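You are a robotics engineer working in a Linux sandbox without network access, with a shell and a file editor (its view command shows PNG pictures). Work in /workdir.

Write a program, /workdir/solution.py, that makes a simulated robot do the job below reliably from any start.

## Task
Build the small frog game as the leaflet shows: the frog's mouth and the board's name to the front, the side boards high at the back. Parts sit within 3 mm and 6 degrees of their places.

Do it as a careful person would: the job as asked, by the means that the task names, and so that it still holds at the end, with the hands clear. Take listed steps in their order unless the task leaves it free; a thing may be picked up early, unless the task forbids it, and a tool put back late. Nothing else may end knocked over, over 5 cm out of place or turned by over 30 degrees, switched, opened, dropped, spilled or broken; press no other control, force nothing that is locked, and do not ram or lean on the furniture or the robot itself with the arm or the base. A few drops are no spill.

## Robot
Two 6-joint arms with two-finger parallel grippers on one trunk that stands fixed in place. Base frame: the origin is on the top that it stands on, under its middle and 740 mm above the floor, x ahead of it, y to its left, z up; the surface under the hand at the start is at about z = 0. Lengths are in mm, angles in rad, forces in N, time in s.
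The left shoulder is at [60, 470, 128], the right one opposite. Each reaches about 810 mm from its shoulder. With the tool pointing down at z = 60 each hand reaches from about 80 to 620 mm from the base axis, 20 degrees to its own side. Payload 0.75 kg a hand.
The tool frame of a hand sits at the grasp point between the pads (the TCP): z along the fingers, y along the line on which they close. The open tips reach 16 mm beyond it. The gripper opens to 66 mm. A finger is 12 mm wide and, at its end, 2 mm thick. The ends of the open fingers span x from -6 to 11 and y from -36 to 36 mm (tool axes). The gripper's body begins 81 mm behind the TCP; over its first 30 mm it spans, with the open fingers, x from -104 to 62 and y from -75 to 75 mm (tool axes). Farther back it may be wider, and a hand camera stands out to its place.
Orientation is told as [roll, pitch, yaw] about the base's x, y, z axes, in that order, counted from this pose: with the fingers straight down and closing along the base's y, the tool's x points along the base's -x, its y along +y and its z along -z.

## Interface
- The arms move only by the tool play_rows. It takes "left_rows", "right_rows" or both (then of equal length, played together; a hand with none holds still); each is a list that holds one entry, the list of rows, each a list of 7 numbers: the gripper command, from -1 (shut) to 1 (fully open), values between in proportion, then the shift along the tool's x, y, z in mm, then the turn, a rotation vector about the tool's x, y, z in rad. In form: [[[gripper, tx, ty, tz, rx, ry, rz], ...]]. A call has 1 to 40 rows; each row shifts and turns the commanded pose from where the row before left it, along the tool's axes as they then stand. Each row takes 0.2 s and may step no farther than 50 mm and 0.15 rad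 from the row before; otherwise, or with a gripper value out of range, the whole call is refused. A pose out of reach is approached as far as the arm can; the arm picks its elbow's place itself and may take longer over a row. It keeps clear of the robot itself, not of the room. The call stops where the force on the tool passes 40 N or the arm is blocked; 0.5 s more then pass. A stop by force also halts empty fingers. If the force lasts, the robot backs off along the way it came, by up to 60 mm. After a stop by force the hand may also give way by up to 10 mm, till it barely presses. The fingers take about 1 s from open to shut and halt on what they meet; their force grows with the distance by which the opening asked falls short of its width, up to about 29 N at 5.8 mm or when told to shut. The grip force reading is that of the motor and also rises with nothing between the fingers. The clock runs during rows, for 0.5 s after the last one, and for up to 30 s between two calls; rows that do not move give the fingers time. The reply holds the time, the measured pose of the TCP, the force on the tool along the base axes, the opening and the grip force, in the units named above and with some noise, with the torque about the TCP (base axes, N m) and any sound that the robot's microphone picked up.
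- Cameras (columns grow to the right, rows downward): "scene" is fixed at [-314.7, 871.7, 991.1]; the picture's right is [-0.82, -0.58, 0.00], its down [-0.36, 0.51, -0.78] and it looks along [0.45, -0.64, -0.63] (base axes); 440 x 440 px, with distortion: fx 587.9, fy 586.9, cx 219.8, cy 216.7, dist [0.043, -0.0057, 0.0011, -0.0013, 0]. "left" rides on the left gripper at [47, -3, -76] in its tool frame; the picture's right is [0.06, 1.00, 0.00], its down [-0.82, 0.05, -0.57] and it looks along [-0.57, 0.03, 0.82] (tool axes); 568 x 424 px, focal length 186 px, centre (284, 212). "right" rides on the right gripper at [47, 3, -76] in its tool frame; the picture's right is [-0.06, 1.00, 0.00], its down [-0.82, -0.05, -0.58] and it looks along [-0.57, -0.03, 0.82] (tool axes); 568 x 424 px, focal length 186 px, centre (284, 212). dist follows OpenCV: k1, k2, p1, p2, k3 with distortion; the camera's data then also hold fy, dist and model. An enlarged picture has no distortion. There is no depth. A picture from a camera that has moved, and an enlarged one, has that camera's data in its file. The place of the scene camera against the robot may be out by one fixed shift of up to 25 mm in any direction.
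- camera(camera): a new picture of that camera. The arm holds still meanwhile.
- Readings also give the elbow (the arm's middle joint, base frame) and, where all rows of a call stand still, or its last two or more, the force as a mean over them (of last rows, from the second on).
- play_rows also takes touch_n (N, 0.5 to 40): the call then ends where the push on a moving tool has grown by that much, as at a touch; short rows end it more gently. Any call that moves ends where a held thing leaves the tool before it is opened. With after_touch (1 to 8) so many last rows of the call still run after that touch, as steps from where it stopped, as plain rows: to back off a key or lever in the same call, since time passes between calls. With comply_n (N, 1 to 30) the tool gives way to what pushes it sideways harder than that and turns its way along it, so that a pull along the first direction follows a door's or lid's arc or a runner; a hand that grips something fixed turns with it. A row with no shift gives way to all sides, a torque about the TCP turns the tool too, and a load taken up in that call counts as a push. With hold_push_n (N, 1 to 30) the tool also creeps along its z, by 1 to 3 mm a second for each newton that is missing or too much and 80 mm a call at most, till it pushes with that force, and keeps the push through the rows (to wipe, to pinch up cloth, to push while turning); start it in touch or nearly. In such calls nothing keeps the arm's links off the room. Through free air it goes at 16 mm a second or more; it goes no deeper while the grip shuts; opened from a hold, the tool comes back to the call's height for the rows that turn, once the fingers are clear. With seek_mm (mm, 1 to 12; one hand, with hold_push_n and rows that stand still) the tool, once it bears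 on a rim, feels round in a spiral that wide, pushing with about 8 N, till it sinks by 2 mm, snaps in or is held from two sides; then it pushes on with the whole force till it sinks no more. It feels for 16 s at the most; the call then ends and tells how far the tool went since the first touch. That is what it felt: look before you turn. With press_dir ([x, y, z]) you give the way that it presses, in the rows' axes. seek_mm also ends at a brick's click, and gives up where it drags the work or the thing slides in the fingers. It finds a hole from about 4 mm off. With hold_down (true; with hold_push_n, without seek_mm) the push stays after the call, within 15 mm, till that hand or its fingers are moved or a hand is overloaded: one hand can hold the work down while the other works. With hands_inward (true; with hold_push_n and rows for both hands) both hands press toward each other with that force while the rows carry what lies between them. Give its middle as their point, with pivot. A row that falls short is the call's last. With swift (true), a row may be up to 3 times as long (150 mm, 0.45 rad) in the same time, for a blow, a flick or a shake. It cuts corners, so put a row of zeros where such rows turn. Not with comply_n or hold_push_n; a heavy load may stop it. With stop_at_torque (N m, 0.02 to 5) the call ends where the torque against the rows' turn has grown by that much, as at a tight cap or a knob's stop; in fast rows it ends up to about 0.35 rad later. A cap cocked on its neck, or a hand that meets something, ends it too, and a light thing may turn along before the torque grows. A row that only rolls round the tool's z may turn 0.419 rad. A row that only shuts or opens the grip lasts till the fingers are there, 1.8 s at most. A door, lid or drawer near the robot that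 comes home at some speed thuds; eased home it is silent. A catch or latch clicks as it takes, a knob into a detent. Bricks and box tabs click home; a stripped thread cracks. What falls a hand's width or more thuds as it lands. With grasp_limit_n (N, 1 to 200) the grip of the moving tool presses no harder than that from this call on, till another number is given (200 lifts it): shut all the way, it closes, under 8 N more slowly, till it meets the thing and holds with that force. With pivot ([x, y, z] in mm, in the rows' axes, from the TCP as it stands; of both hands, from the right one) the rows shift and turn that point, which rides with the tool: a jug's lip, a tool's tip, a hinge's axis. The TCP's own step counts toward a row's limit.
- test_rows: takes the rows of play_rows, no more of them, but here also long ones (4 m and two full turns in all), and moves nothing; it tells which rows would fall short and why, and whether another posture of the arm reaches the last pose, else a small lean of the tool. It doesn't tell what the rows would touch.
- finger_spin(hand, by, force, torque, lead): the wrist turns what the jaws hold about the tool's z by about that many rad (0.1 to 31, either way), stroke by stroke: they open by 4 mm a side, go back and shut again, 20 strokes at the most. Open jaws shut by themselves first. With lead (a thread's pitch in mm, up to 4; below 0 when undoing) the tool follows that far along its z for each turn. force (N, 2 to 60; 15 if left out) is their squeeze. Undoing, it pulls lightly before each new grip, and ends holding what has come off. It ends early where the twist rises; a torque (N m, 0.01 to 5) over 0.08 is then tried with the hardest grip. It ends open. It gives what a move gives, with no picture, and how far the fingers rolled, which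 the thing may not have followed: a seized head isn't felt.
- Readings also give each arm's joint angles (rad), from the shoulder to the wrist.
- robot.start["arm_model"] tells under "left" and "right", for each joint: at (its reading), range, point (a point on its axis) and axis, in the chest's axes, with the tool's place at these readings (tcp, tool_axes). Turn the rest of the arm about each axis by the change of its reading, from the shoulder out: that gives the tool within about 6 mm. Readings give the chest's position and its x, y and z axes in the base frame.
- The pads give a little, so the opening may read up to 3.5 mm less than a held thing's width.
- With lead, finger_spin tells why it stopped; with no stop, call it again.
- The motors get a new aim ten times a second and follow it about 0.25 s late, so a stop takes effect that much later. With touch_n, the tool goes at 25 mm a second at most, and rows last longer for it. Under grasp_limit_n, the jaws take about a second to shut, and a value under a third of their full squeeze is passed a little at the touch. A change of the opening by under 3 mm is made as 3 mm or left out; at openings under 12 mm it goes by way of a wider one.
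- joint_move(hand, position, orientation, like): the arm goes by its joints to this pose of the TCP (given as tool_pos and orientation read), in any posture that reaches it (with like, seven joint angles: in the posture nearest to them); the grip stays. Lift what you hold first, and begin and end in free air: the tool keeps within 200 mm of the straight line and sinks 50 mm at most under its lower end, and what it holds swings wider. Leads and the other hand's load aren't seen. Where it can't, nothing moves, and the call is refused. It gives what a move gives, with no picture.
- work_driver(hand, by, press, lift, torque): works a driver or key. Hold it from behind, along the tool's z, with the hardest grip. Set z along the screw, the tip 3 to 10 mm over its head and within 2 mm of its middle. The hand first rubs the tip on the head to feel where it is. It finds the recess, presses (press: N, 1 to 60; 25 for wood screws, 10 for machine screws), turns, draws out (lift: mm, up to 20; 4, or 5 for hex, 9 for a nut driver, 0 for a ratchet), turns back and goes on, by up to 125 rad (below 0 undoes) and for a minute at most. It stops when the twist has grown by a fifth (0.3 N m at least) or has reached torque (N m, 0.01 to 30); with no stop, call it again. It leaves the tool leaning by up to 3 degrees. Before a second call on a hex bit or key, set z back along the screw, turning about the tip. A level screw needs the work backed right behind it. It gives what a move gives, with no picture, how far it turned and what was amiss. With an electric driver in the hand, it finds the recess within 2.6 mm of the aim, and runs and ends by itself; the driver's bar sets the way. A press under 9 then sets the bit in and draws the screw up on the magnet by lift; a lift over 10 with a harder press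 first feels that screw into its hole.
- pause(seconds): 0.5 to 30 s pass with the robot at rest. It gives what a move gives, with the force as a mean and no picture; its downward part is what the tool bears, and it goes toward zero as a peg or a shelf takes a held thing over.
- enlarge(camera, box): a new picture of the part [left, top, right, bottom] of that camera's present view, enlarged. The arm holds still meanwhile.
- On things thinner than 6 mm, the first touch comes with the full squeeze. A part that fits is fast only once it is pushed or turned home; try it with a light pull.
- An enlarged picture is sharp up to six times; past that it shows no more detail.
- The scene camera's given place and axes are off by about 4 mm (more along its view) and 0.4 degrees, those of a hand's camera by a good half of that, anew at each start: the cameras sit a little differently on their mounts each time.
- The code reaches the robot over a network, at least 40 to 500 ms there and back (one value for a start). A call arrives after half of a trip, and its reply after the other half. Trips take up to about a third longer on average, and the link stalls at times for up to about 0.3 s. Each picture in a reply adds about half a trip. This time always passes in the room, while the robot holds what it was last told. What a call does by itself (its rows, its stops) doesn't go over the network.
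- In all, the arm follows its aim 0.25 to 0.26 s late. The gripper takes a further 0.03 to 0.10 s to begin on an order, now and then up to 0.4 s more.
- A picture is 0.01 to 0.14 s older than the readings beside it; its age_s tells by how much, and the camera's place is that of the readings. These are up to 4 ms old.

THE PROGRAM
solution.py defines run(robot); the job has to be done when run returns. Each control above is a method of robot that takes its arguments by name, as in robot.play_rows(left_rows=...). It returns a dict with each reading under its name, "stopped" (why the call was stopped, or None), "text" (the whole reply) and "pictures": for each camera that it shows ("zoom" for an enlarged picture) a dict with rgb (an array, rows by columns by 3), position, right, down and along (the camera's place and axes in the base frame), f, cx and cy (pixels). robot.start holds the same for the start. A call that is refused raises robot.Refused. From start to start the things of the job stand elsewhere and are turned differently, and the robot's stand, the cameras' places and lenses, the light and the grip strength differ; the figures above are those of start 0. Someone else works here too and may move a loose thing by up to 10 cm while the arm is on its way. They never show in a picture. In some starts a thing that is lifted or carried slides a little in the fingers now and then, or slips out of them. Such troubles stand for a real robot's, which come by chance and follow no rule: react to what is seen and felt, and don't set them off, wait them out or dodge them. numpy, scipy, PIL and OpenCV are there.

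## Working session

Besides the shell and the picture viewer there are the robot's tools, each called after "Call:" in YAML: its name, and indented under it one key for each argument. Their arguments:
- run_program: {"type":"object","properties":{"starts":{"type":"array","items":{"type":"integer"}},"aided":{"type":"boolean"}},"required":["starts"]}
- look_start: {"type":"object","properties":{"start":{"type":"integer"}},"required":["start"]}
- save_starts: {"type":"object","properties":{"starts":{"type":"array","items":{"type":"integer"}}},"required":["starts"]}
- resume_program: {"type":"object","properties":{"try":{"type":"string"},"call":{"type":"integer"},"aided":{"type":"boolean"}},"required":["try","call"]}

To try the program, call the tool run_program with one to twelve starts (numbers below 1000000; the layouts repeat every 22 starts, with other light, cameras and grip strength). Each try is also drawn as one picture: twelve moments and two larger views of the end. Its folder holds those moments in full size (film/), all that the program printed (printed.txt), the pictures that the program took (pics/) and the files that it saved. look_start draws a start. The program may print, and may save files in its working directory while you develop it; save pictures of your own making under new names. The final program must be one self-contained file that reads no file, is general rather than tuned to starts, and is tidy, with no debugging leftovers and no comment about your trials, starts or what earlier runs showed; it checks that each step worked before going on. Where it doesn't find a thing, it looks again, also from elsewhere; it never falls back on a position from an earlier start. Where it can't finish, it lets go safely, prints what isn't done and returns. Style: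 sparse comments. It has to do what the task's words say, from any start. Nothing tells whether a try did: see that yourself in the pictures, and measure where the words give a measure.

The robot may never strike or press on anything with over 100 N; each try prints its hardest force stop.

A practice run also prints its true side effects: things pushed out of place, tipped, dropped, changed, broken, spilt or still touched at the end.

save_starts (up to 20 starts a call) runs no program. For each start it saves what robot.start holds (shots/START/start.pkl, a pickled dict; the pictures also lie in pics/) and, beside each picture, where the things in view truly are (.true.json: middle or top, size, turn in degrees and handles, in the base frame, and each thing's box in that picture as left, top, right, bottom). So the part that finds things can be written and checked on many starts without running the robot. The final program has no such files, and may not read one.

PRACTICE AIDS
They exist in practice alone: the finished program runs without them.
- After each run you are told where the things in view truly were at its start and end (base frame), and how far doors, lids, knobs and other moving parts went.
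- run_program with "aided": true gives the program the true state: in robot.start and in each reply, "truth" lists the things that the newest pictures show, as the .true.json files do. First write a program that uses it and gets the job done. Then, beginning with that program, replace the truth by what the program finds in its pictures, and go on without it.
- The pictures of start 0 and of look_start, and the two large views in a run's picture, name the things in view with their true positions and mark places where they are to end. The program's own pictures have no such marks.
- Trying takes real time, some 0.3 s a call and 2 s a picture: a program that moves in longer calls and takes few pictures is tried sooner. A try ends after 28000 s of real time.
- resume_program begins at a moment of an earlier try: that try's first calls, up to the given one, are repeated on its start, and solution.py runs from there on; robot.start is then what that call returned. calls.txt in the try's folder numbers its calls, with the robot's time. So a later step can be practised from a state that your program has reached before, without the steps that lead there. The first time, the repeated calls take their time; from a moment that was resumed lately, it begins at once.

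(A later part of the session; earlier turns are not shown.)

```bash
cd /workdir && cat src/h_survey.py
```

```text
# ------------------------------------------------------------------ survey

SPOTS = block(range(0, 700, 60), range(-540, 541, 60), (20,))
TILE = [142, 0, 426, 212]
LOW_THINGS = Shape([block((-100, 900), (-700, 700), (0, 125))], spacing=200)
FAR_THINGS = Shape([block((520, 900), (-330, 330), (0, 280))], spacing=200)


def sweep(view, others, kind, xs, ys, z, yaws, doubt):
    guesses = [flat(x, y, z, yaw) for x in xs for y in ys for yaw in yaws]
    return search([view], kind.shape, guesses, doubt, [others], 36, keep=12, grain=3)


class Surveyor(Watcher):
    """Finds things whose places aren't known."""

    def __init__(self, robot):
        super().__init__(robot)
        self.lost, self.vain_scans, self.falls = None, 0, False

    def lose(self, part):
        self.lost, self.falls = part.T[:3, 3], True
        part.local = part.carrier = part.seat = None

    def floor(self, points):
        """The height of what lies under these points: the box's top or the table."""
        return BOX_TOP * (np.abs(apply(inverse(self.box.T), points)[..., :2]) < (160, 135)).all(axis=-1)

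    def missing(self, kind=None):
        return [t for t in self.things if t.local is None and kind in (None, t.kind)]

    def overlook(self, arm, target, distance, wish, subject=None):
        if self.load(arm):
            return False
        partner = self.partner(arm)
        if np.linalg.norm((partner.T[:3, 3] - target)[:2]) < 400:
            self.rest(partner)
        goal = self.viewpoint(arm, np.array(target, float), distance, wish, subject)
        if goal is not None:
            self.travel(arm, goal)
        return goal is not None

    def find_box(self):
        for x, arm in itertools.product((260, 380, 180), self.arms):
            if self.overlook(arm, (x, 0, 90), 340, lambda R: 3 * (1 + R[2, 2]) + R[0, 0]):
                view, others, doubt = arm.look(), [(*arm.bodies()[0], 1)], spread(60, 60, 15, 0.05, 0.05, 0.2)
                T = sweep(view, others, BOX, range(160, 461, 60), range(-120, 181, 60), BOX_TOP,
                          np.arange(48) * np.pi / 24, doubt).T
                fit = search([view], BOX.shape, [T, T @ HALF_TURN], doubt, [others], 15, grain=1.5)
                if fit.share > 0.6 and fit.count > 250:
                    self.box.put_box(fit.T)
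                    if self.sight_box(arm):
                        return
        raise Trouble("the box isn't found")

    def find_leaflet(self, views, others):
        doubt, fits = spread(60, 60, 1, 0.003, 0.003, 0.2), []
        rough = [view.coarse(np.array([600, 0, 100]), 3) for view in views]
        for view, hiding in zip(views, others):
            T = sweep(view, hiding, LEAFLET, range(520, 761, 60), range(-120, 241, 60), 0,
                      np.arange(-120, -59, 7.5) * DEG, doubt).T
            fits.append(refine(rough, LEAFLET.shape, T, doubt, others, (8, 6, 4, 3, 2), T))
        fit = max(fits, key=lambda f: f.merit, default=Fit(None))
        if fit.share > 0.5:
            self.things.append(Thing(LEAFLET, fit.T))
            self.unseen.pop()

    def survey(self):
        self.unseen = [(LOW_THINGS, np.eye(4)), (FAR_THINGS, np.eye(4))]
        for arm in self.arms:
            self.rest(arm)
        self.find_box()
        self.find_leaflet(*zip(*(sighting for arm in self.arms for sighting in self.calibrate(arm))))
        self.lost = self.box.T[:3, 3]

    def patches(self, view, others, tint, size):
        """The pixels round which this tint gathers where no known thing is, the strongest first."""
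        box = self.box.T
        cover = view.silhouette(MARKS, box)
        for shape, T, _ in others:
            outline = cv2.dilate(view.silhouette(shape, T), np.ones((9, 9)))
            cover |= outline & ~cv2.erode(view.silhouette(BOX.shape, box), np.ones((7, 7))) if shape is BOX.bulk else outline
        like = cv2.resize(view.likeness(tint) * (cover == 0), None, fx=0.25, fy=0.25, interpolation=cv2.INTER_AREA)
        like = cv2.GaussianBlur(like, (0, 0), size * view.f / view.T[2, 3] / 4, borderType=cv2.BORDER_CONSTANT)
        peaks = np.argwhere((like >= cv2.dilate(like, np.ones((7, 7)))) & (like > 0.14))
        return [p[::-1] * 4 + 1.5 for p in sorted(peaks, key=lambda p: -like[tuple(p)])[:8]]

    def identify(self, view, others, kind, pixel):
        """The best fit of a part round this pixel, on the box's top or on the table."""
        fits, board = [], kind in BOARDS
        for rest in kind.rests if self.falls or self.vain_scans else kind.rests[:1]:
            upright, middle = rest is kind.rests[0], apply(rest, kind.shape.middle)
            floor = self.floor(view.onto(pixel, BOX_TOP + middle[2])) or 6 * (board and upright)
            x, y, _ = view.onto(pixel, floor + middle[2])
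            if not (-70 < x < 760 and abs(y) < 580):
                continue
            yaws = np.arange(0, 360 / (kind.turns if upright else 1), 7.5 if board else 15) * DEG
            guesses = [flat(x, y, floor, yaw) @ shifted(rest, dx * EX - middle * (1, 1, 0))
                       for yaw in yaws for dx in ((0, 60, -60) if board else (0,))]
            fits.append(search([view.of_kind(kind)], kind.shape, guesses, resting(rest), [others],
                               40 if board else 20, keep=15 if board else 8, grain=1.5 if board else 0.7))
        return max(fits, key=lambda f: f.merit, default=Fit(np.eye(4)))

    def admit(self, view, others, kind, fit):
        """Takes a fit for a missing part if it's good, in full view and in a free place."""
        T, holders = fit.T, [t for t in self.things if t.kind is HOLDER]
        upper = kind.bulk.skin[apply(T, kind.bulk.skin)[:, 2] >= apply(T, kind.shape.middle)[2]]
        if (not self.missing(kind) or fit.share < (0.8 if kind in BOARDS else 0.66) or fit.count < 100
                or view.fill(kind, T, others) < 0.45 or view.sees(apply(T, upper), others).mean() < 0.85):
            return False
        if Room([(t.kind.bulk, t.T) for t in self.known(*holders)]).clearance(kind.shape, T, table=False) < -4:
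            return False
        T = lettered(view, T, others) if kind is NAME else T
        if T is None or kind is SIDE and not shows_face(view, T):
            return False
        self.missing(kind)[0].put(T, self.box if apply(T, kind.shape.middle)[2] > BOX_TOP else None)
        if kind in BOARDS and lean_of(T) < 0.1 and T[2, 3] < 20:
            self.things.append(Thing(HOLDER, flat(T[0, 3], T[1, 3], 0, yaw_of(T))))
        return True

    def discover(self, arm, view):
        """Finds the missing parts in a picture; returns the poses of what is worth a closer look."""
        for part in self.known():
            if part.kind.tint and part.seat is None and part.carrier not in self.arms:
                others = self.blockers(part, arm)
                if view.sees(apply(part.T, part.kind.bulk.skin), others).mean() > 0.7 and view.fill(part.kind, part.T, others) < 0.15:
                    part.local = part.carrier = None
        leads = []
        for kinds in ([SIDE], [FROG, NAME], [POST, WHEEL], [STAND, BRIDGE]):
            tried = []
            while any(self.missing(kind) for kind in kinds):
                others = self.blockers(None, arm)
                fresh = [p for p in self.patches(view, others, kinds[0].tint, 14)
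                         if all(np.linalg.norm(p - q) > 18 for q in tried)]
                if not fresh or len(tried) > 10:
                    break
                tried.append(fresh[0])
                fits = [(self.identify(view, others, kind, fresh[0]), kind) for kind in kinds
                        if kind is not NAME or self.missing(NAME)]
                fit, kind = max(fits, key=lambda f: f[0].merit * view.fill(f[1], f[0].T, others) ** 0.5)
                if not self.admit(view, others, kind, fit) and fit.count > 40 and (
                        fit.share * view.fill(kind, fit.T, others) > (0.2 if self.vain_scans else 0.27)):
                    leads.append((fit.merit, kind, fit.T))
        return leads

    def close_look(self, kind, T, slant, subject=None):
        """Takes a camera over a part, tilted about the part's x; returns the arm, or None."""
        target = apply(T, kind.shape.middle)
        along = unit(T[:3, 0] * (1, 1, 0)) if abs(T[2, 0]) < 0.9 else EX
        sight = turn(along * slant) @ -EZ

        def wish(R):
            return 12 * (1 - R @ AIM @ sight) + 3 * (kind in BOARDS) * (1 - abs(R[:, 1] @ along))

        for arm in sorted(self.arms, key=lambda arm: np.linalg.norm(target - arm.shoulder)):
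            if self.overlook(arm, target, 280 if kind in BOARDS else 200, wish, subject):
                return arm
        return None

    def scan(self):
        """Looks over the table, outward from where something was lost, till nothing is missing."""
        sight = unit(np.array([(0, 0, -1), (0.3, 0.15, -1), (-0.2, -0.3, -1)][self.vain_scans % 3]))
        todo = SPOTS[np.argsort(np.linalg.norm((SPOTS - self.lost)[:, :2], axis=1))]
        todo = todo[Room(self.fixed + [(t.kind.bulk, t.T) for t in self.known() if t.kind is LEAFLET]).distance(todo) > 15]
        todo[:, 2] += self.floor(todo)
        leads, followed = [], []

        def visits(kind, T):
            return sum(k is kind and near(T, F, 35, np.pi) for k, F in followed)

        while self.missing():
            leads = [(merit, kind, T) for merit, kind, T in leads if self.missing(kind) and visits(kind, T) < 2
                     and not any(near(T, t.T, 22, np.pi) for t in self.known() if t.kind.tint)]
            if leads and len(followed) < 20:
                leads.sort(key=lambda lead: lead[0])
                _, kind, T = leads.pop()
                arm = self.close_look(kind, T, 0.35 * (-1) ** len(followed))
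                followed.append((kind, T))
            elif len(todo):
                spot, todo = todo[0], todo[1:]
                arm = self.nearest(spot)
                arm = arm if self.overlook(arm, spot, 300, lambda R: 6 * (1 - R @ AIM @ sight)) else None
            else:
                self.lost, self.vain_scans = None, self.vain_scans + 1
                raise Trouble("not found: " + ", ".join(t.kind.name for t in self.missing()))
            if arm:
                view = arm.look(TILE)
                leads += self.discover(arm, view)
                todo = todo[~view.sees(todo, self.blockers(None, arm, 4), border=40)]
        self.lost, self.vain_scans = None, 0
```

```bash
cd /workdir && cat src/i_work.py
```

```text
# -------------------------------------------------------------------- work

PATIENCE = 14


def holding(arm, width):
    return 0.35 * width < arm.width < width + 4


class Builder(Surveyor):
    """Takes the parts to their seats."""

    def __init__(self, robot):
        super().__init__(robot)
        self.surveyed, self.box_lost, self.aim = False, False, None
        self.inspected, self.squared = [], []

    def close_on(self, arm, T):
        """Shuts the fingers at the tool pose T; returns by how much the hand is off it."""
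        if not arm.reaches(T):
            raise Trouble("that grasp is too near the robot")
        before = backed(T, 45)
        arm.line(before)
        arm.settle(before, 2, tries=3)
        arm.follow(line(before, T, 6))
        if arm.settle(T, 1.5, tries=2) > 6:
            raise Trouble("the hand doesn't get round the part")
        off = difference(arm.T, T)
        arm.grip(0)
        return off

    def take(self, arm, part, grasp):
        off = self.close_on(arm, part.T @ grasp.T) * (1, 0, 1, 0, 1, 0)
        if not holding(arm, grasp.width):
            self.let_go(arm, grasp.opening)
            raise Trouble(f"the {part.kind.name} was missed")
        part.carrier, part.local, part.width = arm, step(off) @ inverse(grasp.T), grasp.width

    def let_go(self, arm, opening):
        arm.relax()
        arm.grip(min(opening, FULL_OPEN))
        arm.friction.unsettle(0.005)
        arm.line(backed(arm.T, APPROACH), 8)

    def pick(self, part, route):
        arm, grasp, planned = route.arm, route.grasp, part.T
        self.aim = arm, planned @ grasp.T
        self.rest(self.partner(arm))
        arm.opening = grasp.opening
        self.travel(arm, backed(planned @ grasp.T, APPROACH))
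        if part.carrier is self.box:
            self.sight_box(arm)
        if not self.sight_standing(arm, part):
            self.lose(part)
            raise Trouble(f"the {part.kind.name} isn't where it was")
        room = self.room(part)
        if not near(part.T, planned, 25, 0.3) or self.strain(arm, room, part.T @ grasp.T, grasp.opening, 30, False) == np.inf:
            raise Trouble(f"the {part.kind.name} has moved")
        self.take(arm, part, grasp)
        arm.friction.unsettle(0.008)
        rise = next((h for h in (80, 55) if self.strain(arm, room, arm.T, part.width, h, False) < np.inf), 30)
        arm.line(shifted(arm.T, rise * EZ), 8)

    def hand_over(self, board, route):
        giver, taker, grasp = route.arm, route.taker.arm, route.taker.grasp
        self.aim = giver, route.goal @ inverse(board.local)
        self.rest(taker)
        self.travel(*self.aim)
        self.face(taker, board)
        if not self.sight_held(taker, board):
            raise Trouble("the board isn't seen in the hand")
        T = board.T @ grasp.T
        if (self.strain(taker, self.room(board), T, grasp.opening, 0, False) == np.inf
                or min(self.clearance(taker, Room(giver.bodies()), backed(T, d), 30) for d in (0, APPROACH)) < 12):
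            raise Trouble("the board has shifted in the hand")
        self.aim = taker, T
        taker.opening = grasp.opening
        self.travel(taker, backed(T, APPROACH))
        self.take(taker, board, grasp)
        self.let_go(giver, grasp.opening)
        self.rest(giver)

    def lower(self, arm, part, goal, depth, watcher=None):
        """Lowers the part onto its goal, circling lightly where it catches; tells whether it went all the way."""
        centre, lever = np.zeros(2), 4 * max(part.kind.ends[1, 0], 60)

        def tool(height, x=0.0, y=0.0, yaw=0.0):
            return goal @ flat(centre[0] + x, centre[1] + y, height, yaw) @ inverse(part.local)

        arm.follow(line(arm.T, tool(depth + 3), 4))
        arm.settle(tool(depth + 3), 1, apply(part.local, part.kind.ends), tries=2)
        last, radii = depth + 3, [3, 4, 5, 6, 7, 5, 8]
        for stage in [*np.arange(depth - 7, 1, -12), -4]:
            arm.follow(line(tool(last), tool(stage), 3), free=False)
            while (off := difference(goal, part.T))[2] > max(stage, 0) + (2.5 if last > depth else 4):
                if not radii:
                    return False
                centre -= 0.6 * np.clip(off[:2], -3, 3)
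                angles = np.arange(1, 25) * np.pi / 4
                arm.follow([tool(max(stage, off[2] - 8), r * np.cos(a), r * np.sin(a), r * np.sin(0.6 * a) / lever)
                            for a, r in zip(angles, radii.pop(0) * np.sin(angles / 6))], free=False)
            if watcher and stage == depth - 19 and self.tipped(watcher, part):
                return False
            last = stage
        return True

    def place(self, part, route):
        arm, kind, seating = route.arm, part.kind, route.seat is not None
        depth = kind.depth * seating
        seat = inverse(self.box.T) @ route.goal
        on_box = route.goal[2, 3] > BOX_TOP - 1

        def hover(height):
            return shifted(self.box.T @ seat, height * EZ) @ inverse(part.local)

        self.aim = arm, hover(0)
        watcher = self.partner(arm) if kind in BOARDS else arm
        self.rest(self.partner(arm))
        self.travel(arm, hover(depth + HOVER))
        self.box.nudge_box()
        if watcher is not arm:
            self.face(watcher, part)
            self.sight_box(watcher)
        for looks in range(4):
            if on_box and not self.sight_box(arm):
                self.box_lost = True
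                raise Trouble("the box isn't where it was")
            if not self.sight_held(watcher, part) and seating:
                raise Trouble(f"the {kind.name} isn't seen in the hand")
            if looks and near(arm.T, hover(depth + 10), 9, 0.05):
                break
            if not near(arm.T, hover(depth + 10), 70, 0.15) or self.strain(
                    arm, self.room(part), hover(0), part.width + 12, depth + 10, False) == np.inf:
                self.aim = None
                raise Trouble(f"the {kind.name} has shifted in the hand")
            arm.settle(hover(depth + 10), 2, tries=2)
        if not arm.reaches(hover(0)):
            raise Trouble("that place is too near the robot")
        try:
            down = self.lower(arm, part, self.box.T @ seat, depth, None if watcher is arm else watcher)
        except Stopped:
            down = False
        if not down:
            rise = route.goal[2, 3] + depth + 10 - apply(part.T, kind.bulk.corners)[:, 2].min()
            arm.follow(line(arm.T, shifted(arm.T, rise * EZ), 5), free=False)
            raise Trouble(f"the {kind.name} won't go in")
        part.put(self.box.T @ seat, self.box if on_box else None)
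        part.seat = route.seat
        self.let_go(arm, part.width + 12)
        if seating:
            self.inspect(part, watcher)

    def inspect(self, part, arm=None):
        """Looks, from up to three sides, whether the part is on its seat, and tells how far it's turned there."""
        kind, middle, fits = part.kind, pose(p=part.kind.shape.middle), []
        for slant in (None, 0.4, -0.4)[arm is None:]:
            arm = arm if slant is None else self.close_look(kind, part.T, slant, part)
            if arm and self.sight_box(arm):
                rounds = [[part.turned(a) for a in ((0, 0.15, -0.15) if kind.play.any() else (0,))],
                          [shifted(part.T, z * EZ) for z in np.arange(4, kind.depth + 4, 6)]]
                fits.append(self.sight([arm], part, rounds, GROOVED if kind in BOARDS else SEATED, 12))
                off = difference(part.T @ middle, fits[-1].T @ middle)
                seen = fits[-1].share > (0.35 if kind in BOARDS else 0.5)
                if seen and near(step(off * (1, 1, 1, *(1 - kind.play))), np.eye(4), 6, 6 * DEG):
                    return off[3:] @ kind.play
        if len(fits) < 2:
            return 0.0
        fit = max(fits, key=lambda f: f.merit)
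        if fit.share > 0.55:
            part.put(fit.T, self.box)
            part.seat = None
        else:
            self.lose(part)
        raise Trouble(f"the {kind.name} doesn't sit right")

    def square(self, part, angle):
        """Turns a part straight on its seat; an axle is left against the side of its slot, where it can't roll."""
        kind = part.kind
        route = cheapest(self.holds(kind, part.turned(angle), self.room(part), 0, False, True))
        if route is None:
            raise Trouble(f"no way to turn the {kind.name} straight")
        arm, grasp = route.arm, route.grasp
        self.aim = arm, route.goal @ grasp.T
        self.rest(self.partner(arm))
        arm.opening = grasp.width + 12
        self.travel(arm, backed(route.goal @ grasp.T, APPROACH))
        if self.sight_box(arm):
            self.close_on(arm, part.turned(angle) @ grasp.T)
            side = np.sign(angle) * np.cross(part.T[:3, :3] @ kind.play, EZ)
            straight = shifted(part.T, 1.5 * side)
            arm.line(straight @ inverse(part.turned(angle)) @ arm.T, 2, free=False)
            self.let_go(arm, grasp.width + 12)

    def free_seats(self):
        steps = [(kind, [s for s in seats if not any(t.seat is s for t in self.things)]) for kind, seats in STEPS]
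        return [(kind, seats) for kind, seats in steps if seats]

    def advance(self):
        """Does the next thing that is due; tells whether the job is done."""
        due, unchecked = self.free_seats(), [t for t in self.things if t.seat is not None and t not in self.inspected]
        if not self.surveyed:
            self.survey()
            self.surveyed = True
        elif self.box_lost:
            self.find_box()
            self.box_lost = False
        elif self.lost is not None:
            self.scan()
        elif due:
            held = [t.kind for t in self.things if t.carrier in self.arms]
            kind, seats = next((d for d in due if d[0] in held), due[0])
            if not any(t.kind is kind and t.seat is None for t in self.known()):
                self.lost = self.box.T[:3, 3]
                return False
            self.unseen = [item for item in self.unseen if item[0] is not LOW_THINGS]
            route, part = self.next_move(kind, seats)
            if part.carrier not in self.arms:
                self.pick(part, route)
            (self.hand_over if route.taker else self.place)(part, route)
        else:
            for part in unchecked:
                while abs(angle := self.inspect(part)) > 4 * DEG and self.squared.count(part) < 4:
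                    self.squared.append(part)
                    self.square(part, angle)
                self.inspected.append(part)
            for arm in self.arms:
                self.rest(arm)
            return True
        return False

    def recover(self):
        """Notes what has left a hand, and draws an empty hand back from what it's close to."""
        for arm in self.arms:
            part = self.load(arm)
            arm.relax()
            if part and not holding(arm, part.width):
                print(f"the {part.kind.name} has slipped out of the hand")
                self.lose(part)
            if not self.load(arm):
                arm.grip(FULL_OPEN if part else max(arm.opening, min(arm.width + 12, FULL_OPEN)))
                if self.clearance(arm, self.room(), arm.T, arm.width) < 12 and arm.slack(backed(arm.T, 55)) > 0:
                    arm.line(backed(arm.T, 55), 8)

    def put_down(self, arm):
        part = self.load(arm)
        if part:
            room = self.room(part)
            T = next(T for poses in self.stops(part, room) for T in poses
                     if self.strain(arm, room, T @ inverse(part.local), part.width + 12, HOVER, False) < np.inf)
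            self.travel(arm, shifted(T @ inverse(part.local), HOVER * EZ))
            self.lower(arm, part, T, 0)
            part.put(T)
            self.let_go(arm, part.width + 12)
        self.rest(arm)

    def attempt(self, action, *arguments):
        self.aim = None
        try:
            return action(*arguments)
        except (Trouble, StopIteration, self.arms[0].robot.Refused) as trouble:
            print(trouble)
            self.failures += [self.aim] if self.aim else []
            if action != self.recover:
                self.attempt(self.recover)
            return False

    def build(self):
        most, tries = 0, 0
        while tries < PATIENCE and self.vain_scans < 4:
            if self.attempt(self.advance):
                print("the frog game is built")
                return
            seated = sum(t.seat is not None for t in self.things)
            most, tries = max(most, seated), 0 if seated > most else tries + 1
        for arm in self.arms:
            self.attempt(self.put_down, arm)
        print("not in place:", ", ".join(f"{len(seats)} x {kind.name}" for kind, seats in self.free_seats()) or "unchecked")


def run(robot):
    Builder(robot).build()
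```

```bash
cd /workdir && ls; ls runs | tail -30; cat dev/hook.py dev/dry.py dev/lib.py dev/build.sh dev/resume.py dev/seg.sh
```

```text
dev
pics
runs
shots
solution.py
src
start0
021_start0
021_start10
021_start11
021_start14
021_start16
021_start17
021_start19
021_start3
021_start5
021_start7
021_start8
021_start9
022_start14
022_start5
022_start6
023_start6
024_start0
024_start1
024_start10
024_start11
024_start12
024_start13
024_start2
024_start3
024_start4
024_start7
024_start8
024_start9
025_start2
026_start2

# ---- development hook
import pickle, time, traceback, sys
np.set_printoptions(precision=1, suppress=True, linewidth=200)
LOG = []
class Spy:
    def __init__(s, robot): s.robot, s.start, s.Refused, s.n, s.truth, s.last, s.pics = robot, robot.start, robot.Refused, 0, robot.start.get('truth'), robot.start, 0
    def __getattr__(s, name):
        f = getattr(s.robot, name)
        def call(**k):
            r = f(**k); s.n += 1; s.pics += name in ('camera', 'enlarge')
            if r.get('truth') and name in ('camera', 'enlarge'): s.truth = r['truth']
            if name == 'play_rows': s.last = r
            if r.get('stopped'): say('STOP', r['stopped'], r.get('left_tool_pos'), r.get('right_tool_pos'), r.get('left_grip_width'), r.get('right_grip_width'))
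            return r
        return call
SPY = None; W = None
OUT = open('log.txt', 'w')
def say(*a): print(f'[{SPY.n}]', *a, file=OUT, flush=True)
def f6(d): return f'{np.round(d[:3],1)} {np.round(d[3:]/DEG,1)}'
def true_near(kind, T):
    if not SPY.truth: return None
    c = [U @ flat(0, 0, 0, 2*np.pi*k/kind.turns) for K, U in truth_things(SPY.truth) if K is kind for k in range(kind.turns)]
    return min(c, key=lambda U: np.linalg.norm(difference(T, U) * [1,1,1,30,30,30]), default=None)
NAMES = {id(k.shape): k for k in (BOX, FROG, STAND, WHEEL, BRIDGE, POST, NAME, SIDE, HOLDER, LEAFLET)}
_search = search
def search(views, shape, guesses, doubt, others, reach, **k):
    fit = _search(views, shape, guesses, doubt, others, reach, **k); kind = NAMES[id(shape)]
    caller = sys._getframe(1).f_code.co_name
    if caller == 'sight': caller = sys._getframe(2).f_code.co_name
    if caller == 'identify' or kind is LEAFLET: return fit
    U = true_near(kind, fit.T) if fit.share > .3 else None
    say(f'  #{len(LOG)} {caller} {kind.name} share {fit.share:.2f} n {fit.count} moved', f6(difference(guesses[0], fit.T)), '' if U is None else '| vs truth ' + f6(difference(U, fit.T)))
    LOG.append(dict(tag=caller, kind=kind.name, views=[pack(v, o) for v, o in zip(views, others)], fit=fit.T, share=fit.share, guesses=guesses, doubt=doubt, reach=reach, kw=k, truth=SPY.truth, call=SPY.n))
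    return fit
def pack(v, others):
    if not hasattr(v, 'png'): v.png = cv2.imencode('.png', v.rgb)[1]
    return dict(png=v.png, f=v.f, centre=v.centre, T=v.T, others=[(s.solids, T, m) for s, T, m in others])
def wrap(cls, name, after=None, before=None):
    f = getattr(cls, name)
    def g(s, *a, **k):
        if before: before(s, *a, **k)
        r = f(s, *a, **k)
        if after: after(s, r, *a, **k)
        return r
    setattr(cls, name, g)
def tilt(T): return round(np.arccos(-T[2, 2]) / DEG)
wrap(Planner, 'next_move', lambda s, r, *a: say('PLAN', r[1].kind.name, r[0].arm.side, 'from', r[1].T[:3, 3], 'to', r[0].goal[:3, 3], 'tilt', tilt(r[1].T @ r[0].grasp.T), 'cost %.1f' % r[0].cost, 'handover' if r[0].taker else 'stop' if r[0].seat is None else '', 't %.0f' % SPY.last['time']))
wrap(Watcher, 'travel', lambda s, r, arm, goal: say(' travel', arm.side, goal[:3, 3], 'off', f6(difference(goal, arm.T))))
wrap(Calibration, 'update', lambda s, r, *a: r or say('  box sighting REJECTED'))
wrap(Arm, 'grip', lambda s, r, o: say(' grip', s.side, o, '->', s.width))
wrap(Arm, 'settle', lambda s, r, T, tol, *a, **k: say('  settle %.1f/%.1f' % (r, tol)))
_follow = Arm.follow
def follow(s, poses, free=True):
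    _follow(s, poses, free)
    fr = sys._getframe(1)
    if fr.f_code.co_name == 'lower' and not free:
        say('  circle' if len(poses) == 24 else '  lower', fr.f_locals['stage'], 'at', f6(difference(fr.f_locals['goal'], fr.f_locals['part'].T)), 'F', np.array(SPY.last[s.side + '_wrist_force']), 'w', s.width)
Arm.follow = follow
wrap(Builder, 'lower', lambda s, r, *a: r or say('  BLOCKED'))
STATES = {}
SEATS = [s for _, ss in STEPS for s in ss]
def dump_state(W):
    who = lambda c: None if c is None else 'box' if c is W.box else W.arms.index(c)
    st = {k: v for k, v in W.arms[0].robot.start.items() if k not in ('pictures', 'text', 'truth')}
    st['pictures'] = {c: {k: v for k, v in p.items() if k != 'rgb'} for c, p in W.arms[0].robot.start['pictures'].items()}
    return pickle.dumps(dict(start=st, place=W.box.place, cov=W.box.cov, extra={k: v for k, v in vars(W).items() if k not in ('arms', 'box', 'things', 'views', 'survey', 'unseen', 'fixed', 'robot', 'body', 'failures', 'aim', 'inspected', 'squared')},
        arms=[dict(error=a.error, fs=a.friction.state, fc=a.friction.cov, opening=a.opening, read=a.read, width=a.width, command=a.command) for a in W.arms],
        things=[(t.kind.name, t.local, who(t.carrier), next((i for i, s in enumerate(SEATS) if s is t.seat), None), t.width) for t in W.things]))
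def load_state(robot, blob):
    global SPY, W
    d = pickle.loads(blob); SPY = Spy(robot); SPY.start = d['start']
    for p in SPY.start['pictures'].values(): p['rgb'] = np.zeros((424, 568, 3), np.uint8)
    SPY.last = {**d['start'], **robot.start}
    W = Builder(SPY); W.box.place, W.box.cov = d['place'], d['cov']; vars(W).update(d['extra']); W.things = []
    for a, s in zip(W.arms, d['arms']):
        a.friction.state, a.friction.cov = s.pop('fs'), s.pop('fc'); vars(a).update(s)
    for name, local, who, seat, width in d['things']:
        t = Thing(next(k for k in NAMES.values() if k.name == name)); t.local = local; t.width = width
        t.carrier = None if who is None else W.box if who == 'box' else W.arms[who]; t.seat = None if seat is None else SEATS[seat]; W.things.append(t)
def remember(*a, **k): STATES[SPY.n] = dump_state(W)
wrap(Planner, 'next_move', before=remember)
wrap(Builder, 'place', before=remember)
wrap(Builder, 'recover', before=lambda s: (say('TROUBLE', sys.exc_info()[1], 't %.0f' % SPY.last['time']), remember()))
wrap(Surveyor, 'scan', before=lambda s: (say('SCAN', s.lost, [t.kind.name for t in s.missing()]), remember()))
def log_tile(s, arm, view):
    LOG.append(dict(tag='tile', kind=None, views=[pack(view, s.blockers(None, arm))], share=0, truth=SPY.truth, call=SPY.n, side=arm.side, box=s.box.T, known=[(t.kind.name, t.T) for t in s.known()]))
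    say(f'  #{len(LOG)-1} tile', arm.side, view.T[:3, 3], [(t['name'], t['centre'], t['yaw'], t['tilt']) for t in SPY.truth or [] if t['tilt'] > 3])
wrap(Surveyor, 'discover', before=log_tile)
def log_admit(s, r, view, others, kind, fit):
    U = true_near(kind, fit.T)
    if r or fit.share > .5 and fit.count > 40: say('   ', 'ADMIT' if r else 'lead', kind.name, 'share %.2f n %d fill %.2f' % (fit.share, fit.count, view.fill(kind, fit.T, others)), fit.T[:3, 3], '' if U is None else '| vs truth ' + f6(difference(U, fit.T)))
wrap(Surveyor, 'admit', log_admit)
wrap(Surveyor, 'find_leaflet', lambda s, r, *a: say('LEAFLET', [t.T[:3, 3] if true_near(LEAFLET, t.T) is None else f6(difference(true_near(LEAFLET, t.T), t.T)) for t in s.known() if t.kind is LEAFLET]))
wrap(Builder, 'square', before=lambda s, p, a: (say('SQUARE', p.kind.name), remember()))
wrap(Builder, 'inspect', lambda s, r, p, *a: say(' inspected', p.kind.name, 'turned %.1f' % (r / DEG), [(t['centre'], t['yaw'], t['tilt']) for t in SPY.truth or [] if t['name'].endswith(p.kind.name) and np.linalg.norm(t['centre'][:2] - p.T[:2, 3]) < 30]))
RESUME = None
def main(W): W.build()
def run(robot):
    global SPY, W
    t0 = time.time()
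    if RESUME: load_state(robot, RESUME[1]); SPY.n = RESUME[0]
    else: SPY = Spy(robot); W = Builder(SPY)
    try: main(W)
    except Exception: print(traceback.format_exc()[-400:]); say(traceback.format_exc())
    finally:
        say('END', [(t['name'], t['centre'], t['yaw'], t['tilt']) for t in SPY.truth or []])
        pickle.dump(LOG, open('log.pkl', 'wb')); pickle.dump(STATES, open('states.pkl', 'wb')); print('calls', SPY.n, 'pics', SPY.pics, 'real %.0f cpu %.0f' % (time.time() - t0, time.process_time()))
        for a in W.arms: say(a.side, np.round(a.error * 1e3, 0), np.round(a.friction.state.T * 1e3, 1))
import sys; sys.path.insert(0,'/workdir/dev')
from lib import *
def world(s,things=None):
    W=Watcher(FakeRobot(s)); W.things=[]
    for k,T in things or truth_things(ALL[s]):
        if k is BOX: W.box.put_box(T); W.things.append(Thing(k,T,W.box))
        else: W.things.append(Thing(k,T))
    for a in W.arms: a.read=a.home
    return W
def tilt(T): return round(np.arccos(-T[2,2])/DEG)
def dry(W):
    out=[]
    def go(a,T):
        try: p=W.path(a,T); n=len(p)
        except Trouble as e: out.append('NOPATH'); n=0
        a.read=T; return n
    for kind,seats in STEPS:
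        seats=list(seats)
        while seats:
            try: r,t=W.next_move(kind,seats)
            except Trouble: out.append(f'NOROUTE {kind.name}'); break
            a=r.arm; o=W.partner(a)
            if o.read is not o.home: go(o,o.home)
            T=t.T@r.grasp.T; a.opening=a.width=r.grasp.opening; go(a,backed(T,APPROACH)); a.read=T; t.put(t.T,a); a.opening=0; a.width=r.grasp.width; a.read=shifted(T,30*EZ)
            txt=f'{kind.name[:2]}{a.side[0].upper()}{tilt(T)}'
            if r.taker:
                go(a,r.goal@r.grasp.T); b=r.taker.arm; b.opening=b.width=30; B=r.goal@r.taker.grasp.T; go(b,backed(B,APPROACH)); b.read=B; t.put(t.T,b); b.opening=0;b.width=6; a.opening=a.width=30; a.read=backed(a.read,APPROACH); go(a,a.home)
                txt+=f'[{r.grasp.T[0,3]:.0f}]>H{tilt(B)}[{r.taker.grasp.T[0,3]:.0f}]({r.cost:.0f})'; a=b; r=W.onward(t,seats,[Route(0,b,r.taker.grasp)],False)
            T=r.goal@r.grasp.T; go(a,shifted(T,((kind.depth if r.seat is not None else 0)+HOVER)*EZ))
            if kind in BOARDS:
                n=t.T[:3,1]; o=W.partner(a); W.travel=go
                try: W.face(o,t); txt+=f' w{np.arccos(abs(o.read[:3,:3]@AIM@n))/DEG:.0f}/{np.arccos(abs(o.read[:3,1]@t.T[:3,0]))/DEG:.0f}'
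                except Trouble: txt+=' NOVIEW'
            a.read=T; t.put(r.goal,W.box); a.opening=a.width=r.grasp.width+12; a.read=backed(T,APPROACH)
            if r.seat is not None: t.seat=r.seat; seats=[s for s in seats if s is not r.seat]
            out.append(txt+('~' if r.seat is None else '')+f'({r.cost:.0f})')
    return out
if __name__=='__main__':
    for s in map(int,sys.argv[1:]):
        t0=time.time(); print(s,' '.join(dry(world(s))),f'{time.time()-t0:.0f}s',flush=True)
import glob,pickle,sys,json,time
for _f in sorted(glob.glob('/workdir/src/[a-x]_*.py')): exec(compile(open(_f).read(),_f,'exec'))
sys.path.insert(0,'/workdir/dev')
from sheet import sheet
np.set_printoptions(precision=2,suppress=True,linewidth=200)
KINDS={k.name:k for k in (BOX,FROG,STAND,WHEEL,BRIDGE,POST,NAME,SIDE,HOLDER,LEAFLET)}
def draw(view,items,others=(),s=2,gamma=1.):
    im=cv2.resize(view.rgb,None,fx=s,fy=s,interpolation=cv2.INTER_CUBIC)
    if gamma!=1: im=(255*(im/255.)**gamma).astype(np.uint8)
    for shape,T in items:
        i=visible_edges(view,shape,T,others)
        if not len(i): continue
        uv,al,n=edge_frames(view,shape,T,i); off,tr=find_edges(view,uv,al,n,2,shape.pale)
        for p,o,t in zip(uv,off,tr):
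            cv2.circle(im,tuple(np.round(((p+.5)*s-.5)*8).astype(int)),8,(0,255,255) if abs(o)<1.2 and t>.2 else (255,0,255),-1,cv2.LINE_AA,3)
    return im
def crop(view,shape,T,im,s=2,pad=15):
    uv=np.clip(view.project(apply(T,shape.corners)),0,view.size); a=np.maximum(uv.min(0)-pad,0); b=np.minimum(uv.max(0)+pad,view.size)
    a,b=(a*s).astype(int),(b*s).astype(int); return im[a[1]:b[1],a[0]:b[0]]
def outline(im,view,shape,T,s=2,col=(255,255,0)):
    m=cv2.resize(view.silhouette(shape,T),None,fx=s,fy=s,interpolation=cv2.INTER_NEAREST)
    cv2.drawContours(im,cv2.findContours(m,cv2.RETR_LIST,cv2.CHAIN_APPROX_NONE)[0],-1,col,1)
from scipy.spatial import cKDTree
def fitdims(build,P,free,data,rounds=5,reach=3,verbose=True,sig=[30,30,30,.2,.2,.2],ps=3.):
    """data: list of [views,T,others]"""
    for it in range(rounds):
        S=build(P); key=lambda s:np.hstack([s.P,s.n1+s.n2,np.abs(s.tangent)]); D=[]
        for k in free:
            S2=build({**P,k:P[k]+.01}); d,j=cKDTree(key(S2)).query(key(S)); D.append(np.where(d[:,None]<.1,(S2.P[j]-S.P)/.01,0))
        D=np.array(D); H=np.eye(len(free))/ps**2; g=np.zeros(len(free)); sh=[]
        for d in data:
            f=refine(d[0],S,d[1],spread(*sig),[d[2]]*len(d[0]),(reach,2),d[1]); d[1]=T=f.T; sh.append(f.share)
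            Hh=np.zeros((6+len(free),)*2); Hh[:6,:6]=np.diag(1/np.array(sig)**2); gg=np.zeros(6+len(free))
            for v in d[0]:
                i=visible_edges(v,S,T,d[2])
                if not len(i): continue
                uv,al,n=edge_frames(v,S,T,i); e,tr=find_edges(v,uv,al,n,reach); C=inverse(v.T)@T; Q=apply(C,S.P[i]); xy=Q[:,:2]/Q[:,2:]
                pull=np.column_stack([n,-np.sum(n*xy,1)])*v.f/Q[:,2:]@C[:3,:3]
                J=np.hstack([pull,np.cross(S.P[i],pull),np.einsum('knj,nj->nk',D[:,i],pull)]); w=tr/(1+(e/(reach*.4))**2/2)**2
                Hh+=J.T@(J*w[:,None]); gg+=J.T@(w*e)
            K=Hh[6:,:6]@np.linalg.inv(Hh[:6,:6]); H+=Hh[6:,6:]-K@Hh[:6,6:]; g+=gg[6:]-K@gg[:6]
        dx=np.linalg.solve(H,g)
        for k,x in zip(free,dx): P[k]+=float(np.clip(x,-1.5,1.5))
    sd=np.sqrt(np.diag(np.linalg.inv(H)))
    if verbose: print('share',np.round(np.percentile(sh,[0,50,100]),2),' '.join(f'{k}={P[k]:.2f}({s:.2f})' for k,s in zip(free,sd)))
    return build(P)
ALL=pickle.load(open('/workdir/dev/truth.pkl','rb'))
exec(open('/workdir/dev/truth.py').read())
def fitto(i,w,h): k=min(w/i.shape[1],h/i.shape[0]); return cv2.resize(i,None,fx=k,fy=k,interpolation=cv2.INTER_AREA)
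def fitsheet(data,S,name='a.png',cols=3,size=500,gamma=.7):
    sheet([fitto(crop(d[0][0],S,d[1],draw(d[0][0],[(S,d[1])],d[2],gamma=gamma)),size,size*.75) for d in data],name,cols)
class FakeRobot:
    def __init__(s,n): s.start=pickle.load(open(f'/workdir/shots/{n}/start.pkl','rb'))
def runlog(run):
    L=pickle.load(open(sorted(glob.glob(f'/workdir/runs/{run}*/log.pkl'),key=len)[0],'rb'))
    return L
_SH={}
def unpack(e):
    v=View(cv2.imdecode(e['png'],1),e['f'],e['centre'],e['T'])
    oth=[]
    for solids,T,m in e['others']:
        key=np.vstack(solids).round(2).tobytes()
        if key not in _SH: _SH[key]=Shape(solids,spacing=30)
        oth.append((_SH[key],T,m))
    return v,oth
def entry(e):
    vs=[unpack(x) for x in e['views']]
    return [v for v,_ in vs],KINDS.get(e['kind']),[o for _,o in vs]
def show(run,ids,name='a.png',cols=2,s=1.3,gamma=.75,cropped=False):
    L=runlog(run); ims=[]
    for i in ids:
        vs,k,oths=entry(L[i])
        for v,oth in zip(vs,oths):
            im=draw(v,[(k.shape,L[i]['fit'])] if k else [],oth,s=s,gamma=gamma)
            if cropped: im=fitto(crop(v,k.shape,L[i]['fit'],im,s=s,pad=25),500,400)
            im=np.ascontiguousarray(im); cv2.putText(im,f"{i} {L[i]['share']:.2f}",(4,16),0,.55,(255,255,255),2); ims.append(im)
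    sheet(ims,name,cols)
def state(run,n):
    d=pickle.loads(pickle.load(open(sorted(glob.glob(f'/workdir/runs/{run}*/states.pkl'),key=len)[0],'rb'))[n])
    class R: start=d['start']; Refused=ValueError
    for p in R.start['pictures'].values(): p['rgb']=np.zeros((424,568,3),np.uint8)
    W=Builder(R); W.box.place,W.box.cov=d['place'],d['cov']; vars(W).update(d['extra']); W.things=[]
    SEATS=[s for _,ss in STEPS for s in ss]
    for a,s in zip(W.arms,d['arms']):
        a.friction.state,a.friction.cov=s.pop('fs'),s.pop('fc'); vars(a).update(s)
    for name,local,who,seat,width in d['things']:
        t=Thing(KINDS[name]); t.local=local; t.width=width
        t.carrier=None if who is None else W.box if who=='box' else W.arms[who]; t.seat=None if seat is None else SEATS[seat]; W.things.append(t)
    return W
def tilt(T): return round(np.arccos(-T[2,2])/DEG)
#!/bin/bash
# usage: build.sh final | dev | aided
cd /workdir
python - "$@" <<'P'
import sys,glob
mode=sys.argv[1]
s='\n'.join(open(f).read() for f in sorted(glob.glob('src/*.py')))
if mode!='final': s+='\n'+open('dev/truth.py').read()+open('dev/hook.py').read()
if mode=='aided': s+=open('dev/aid.py').read()
for extra in sys.argv[2:]: s+=open(extra).read()
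open('solution.py','w').write(s); compile(s,'solution.py','exec'); print(mode,s.count('\n'),'lines')
P
import sys,pickle,glob,zlib,base64
S=pickle.load(open(sorted(glob.glob(f'/workdir/runs/{sys.argv[1]}*/states.pkl'),key=len)[0],'rb'))
if len(sys.argv)<3: print(sorted(S)); sys.exit()
n=int(sys.argv[2])
open('/workdir/dev/_state.py','w').write(f"\nimport zlib,base64\nRESUME=({n},zlib.decompress(base64.b64decode({base64.b64encode(zlib.compress(S[n]))!r})))\n")
#!/bin/bash
# seg.sh RUN FROM TO : log lines between these calls
awk -v a=$2 -v b=$3 '{n=substr($1,2,length($1)-2)+0} n>=a && n<=b' /workdir/runs/$1/log.txt | sed -E 's/ +/ /g; s/\[ /[/g; s/ \]/]/g' | cut -c1-${4:-170}
```

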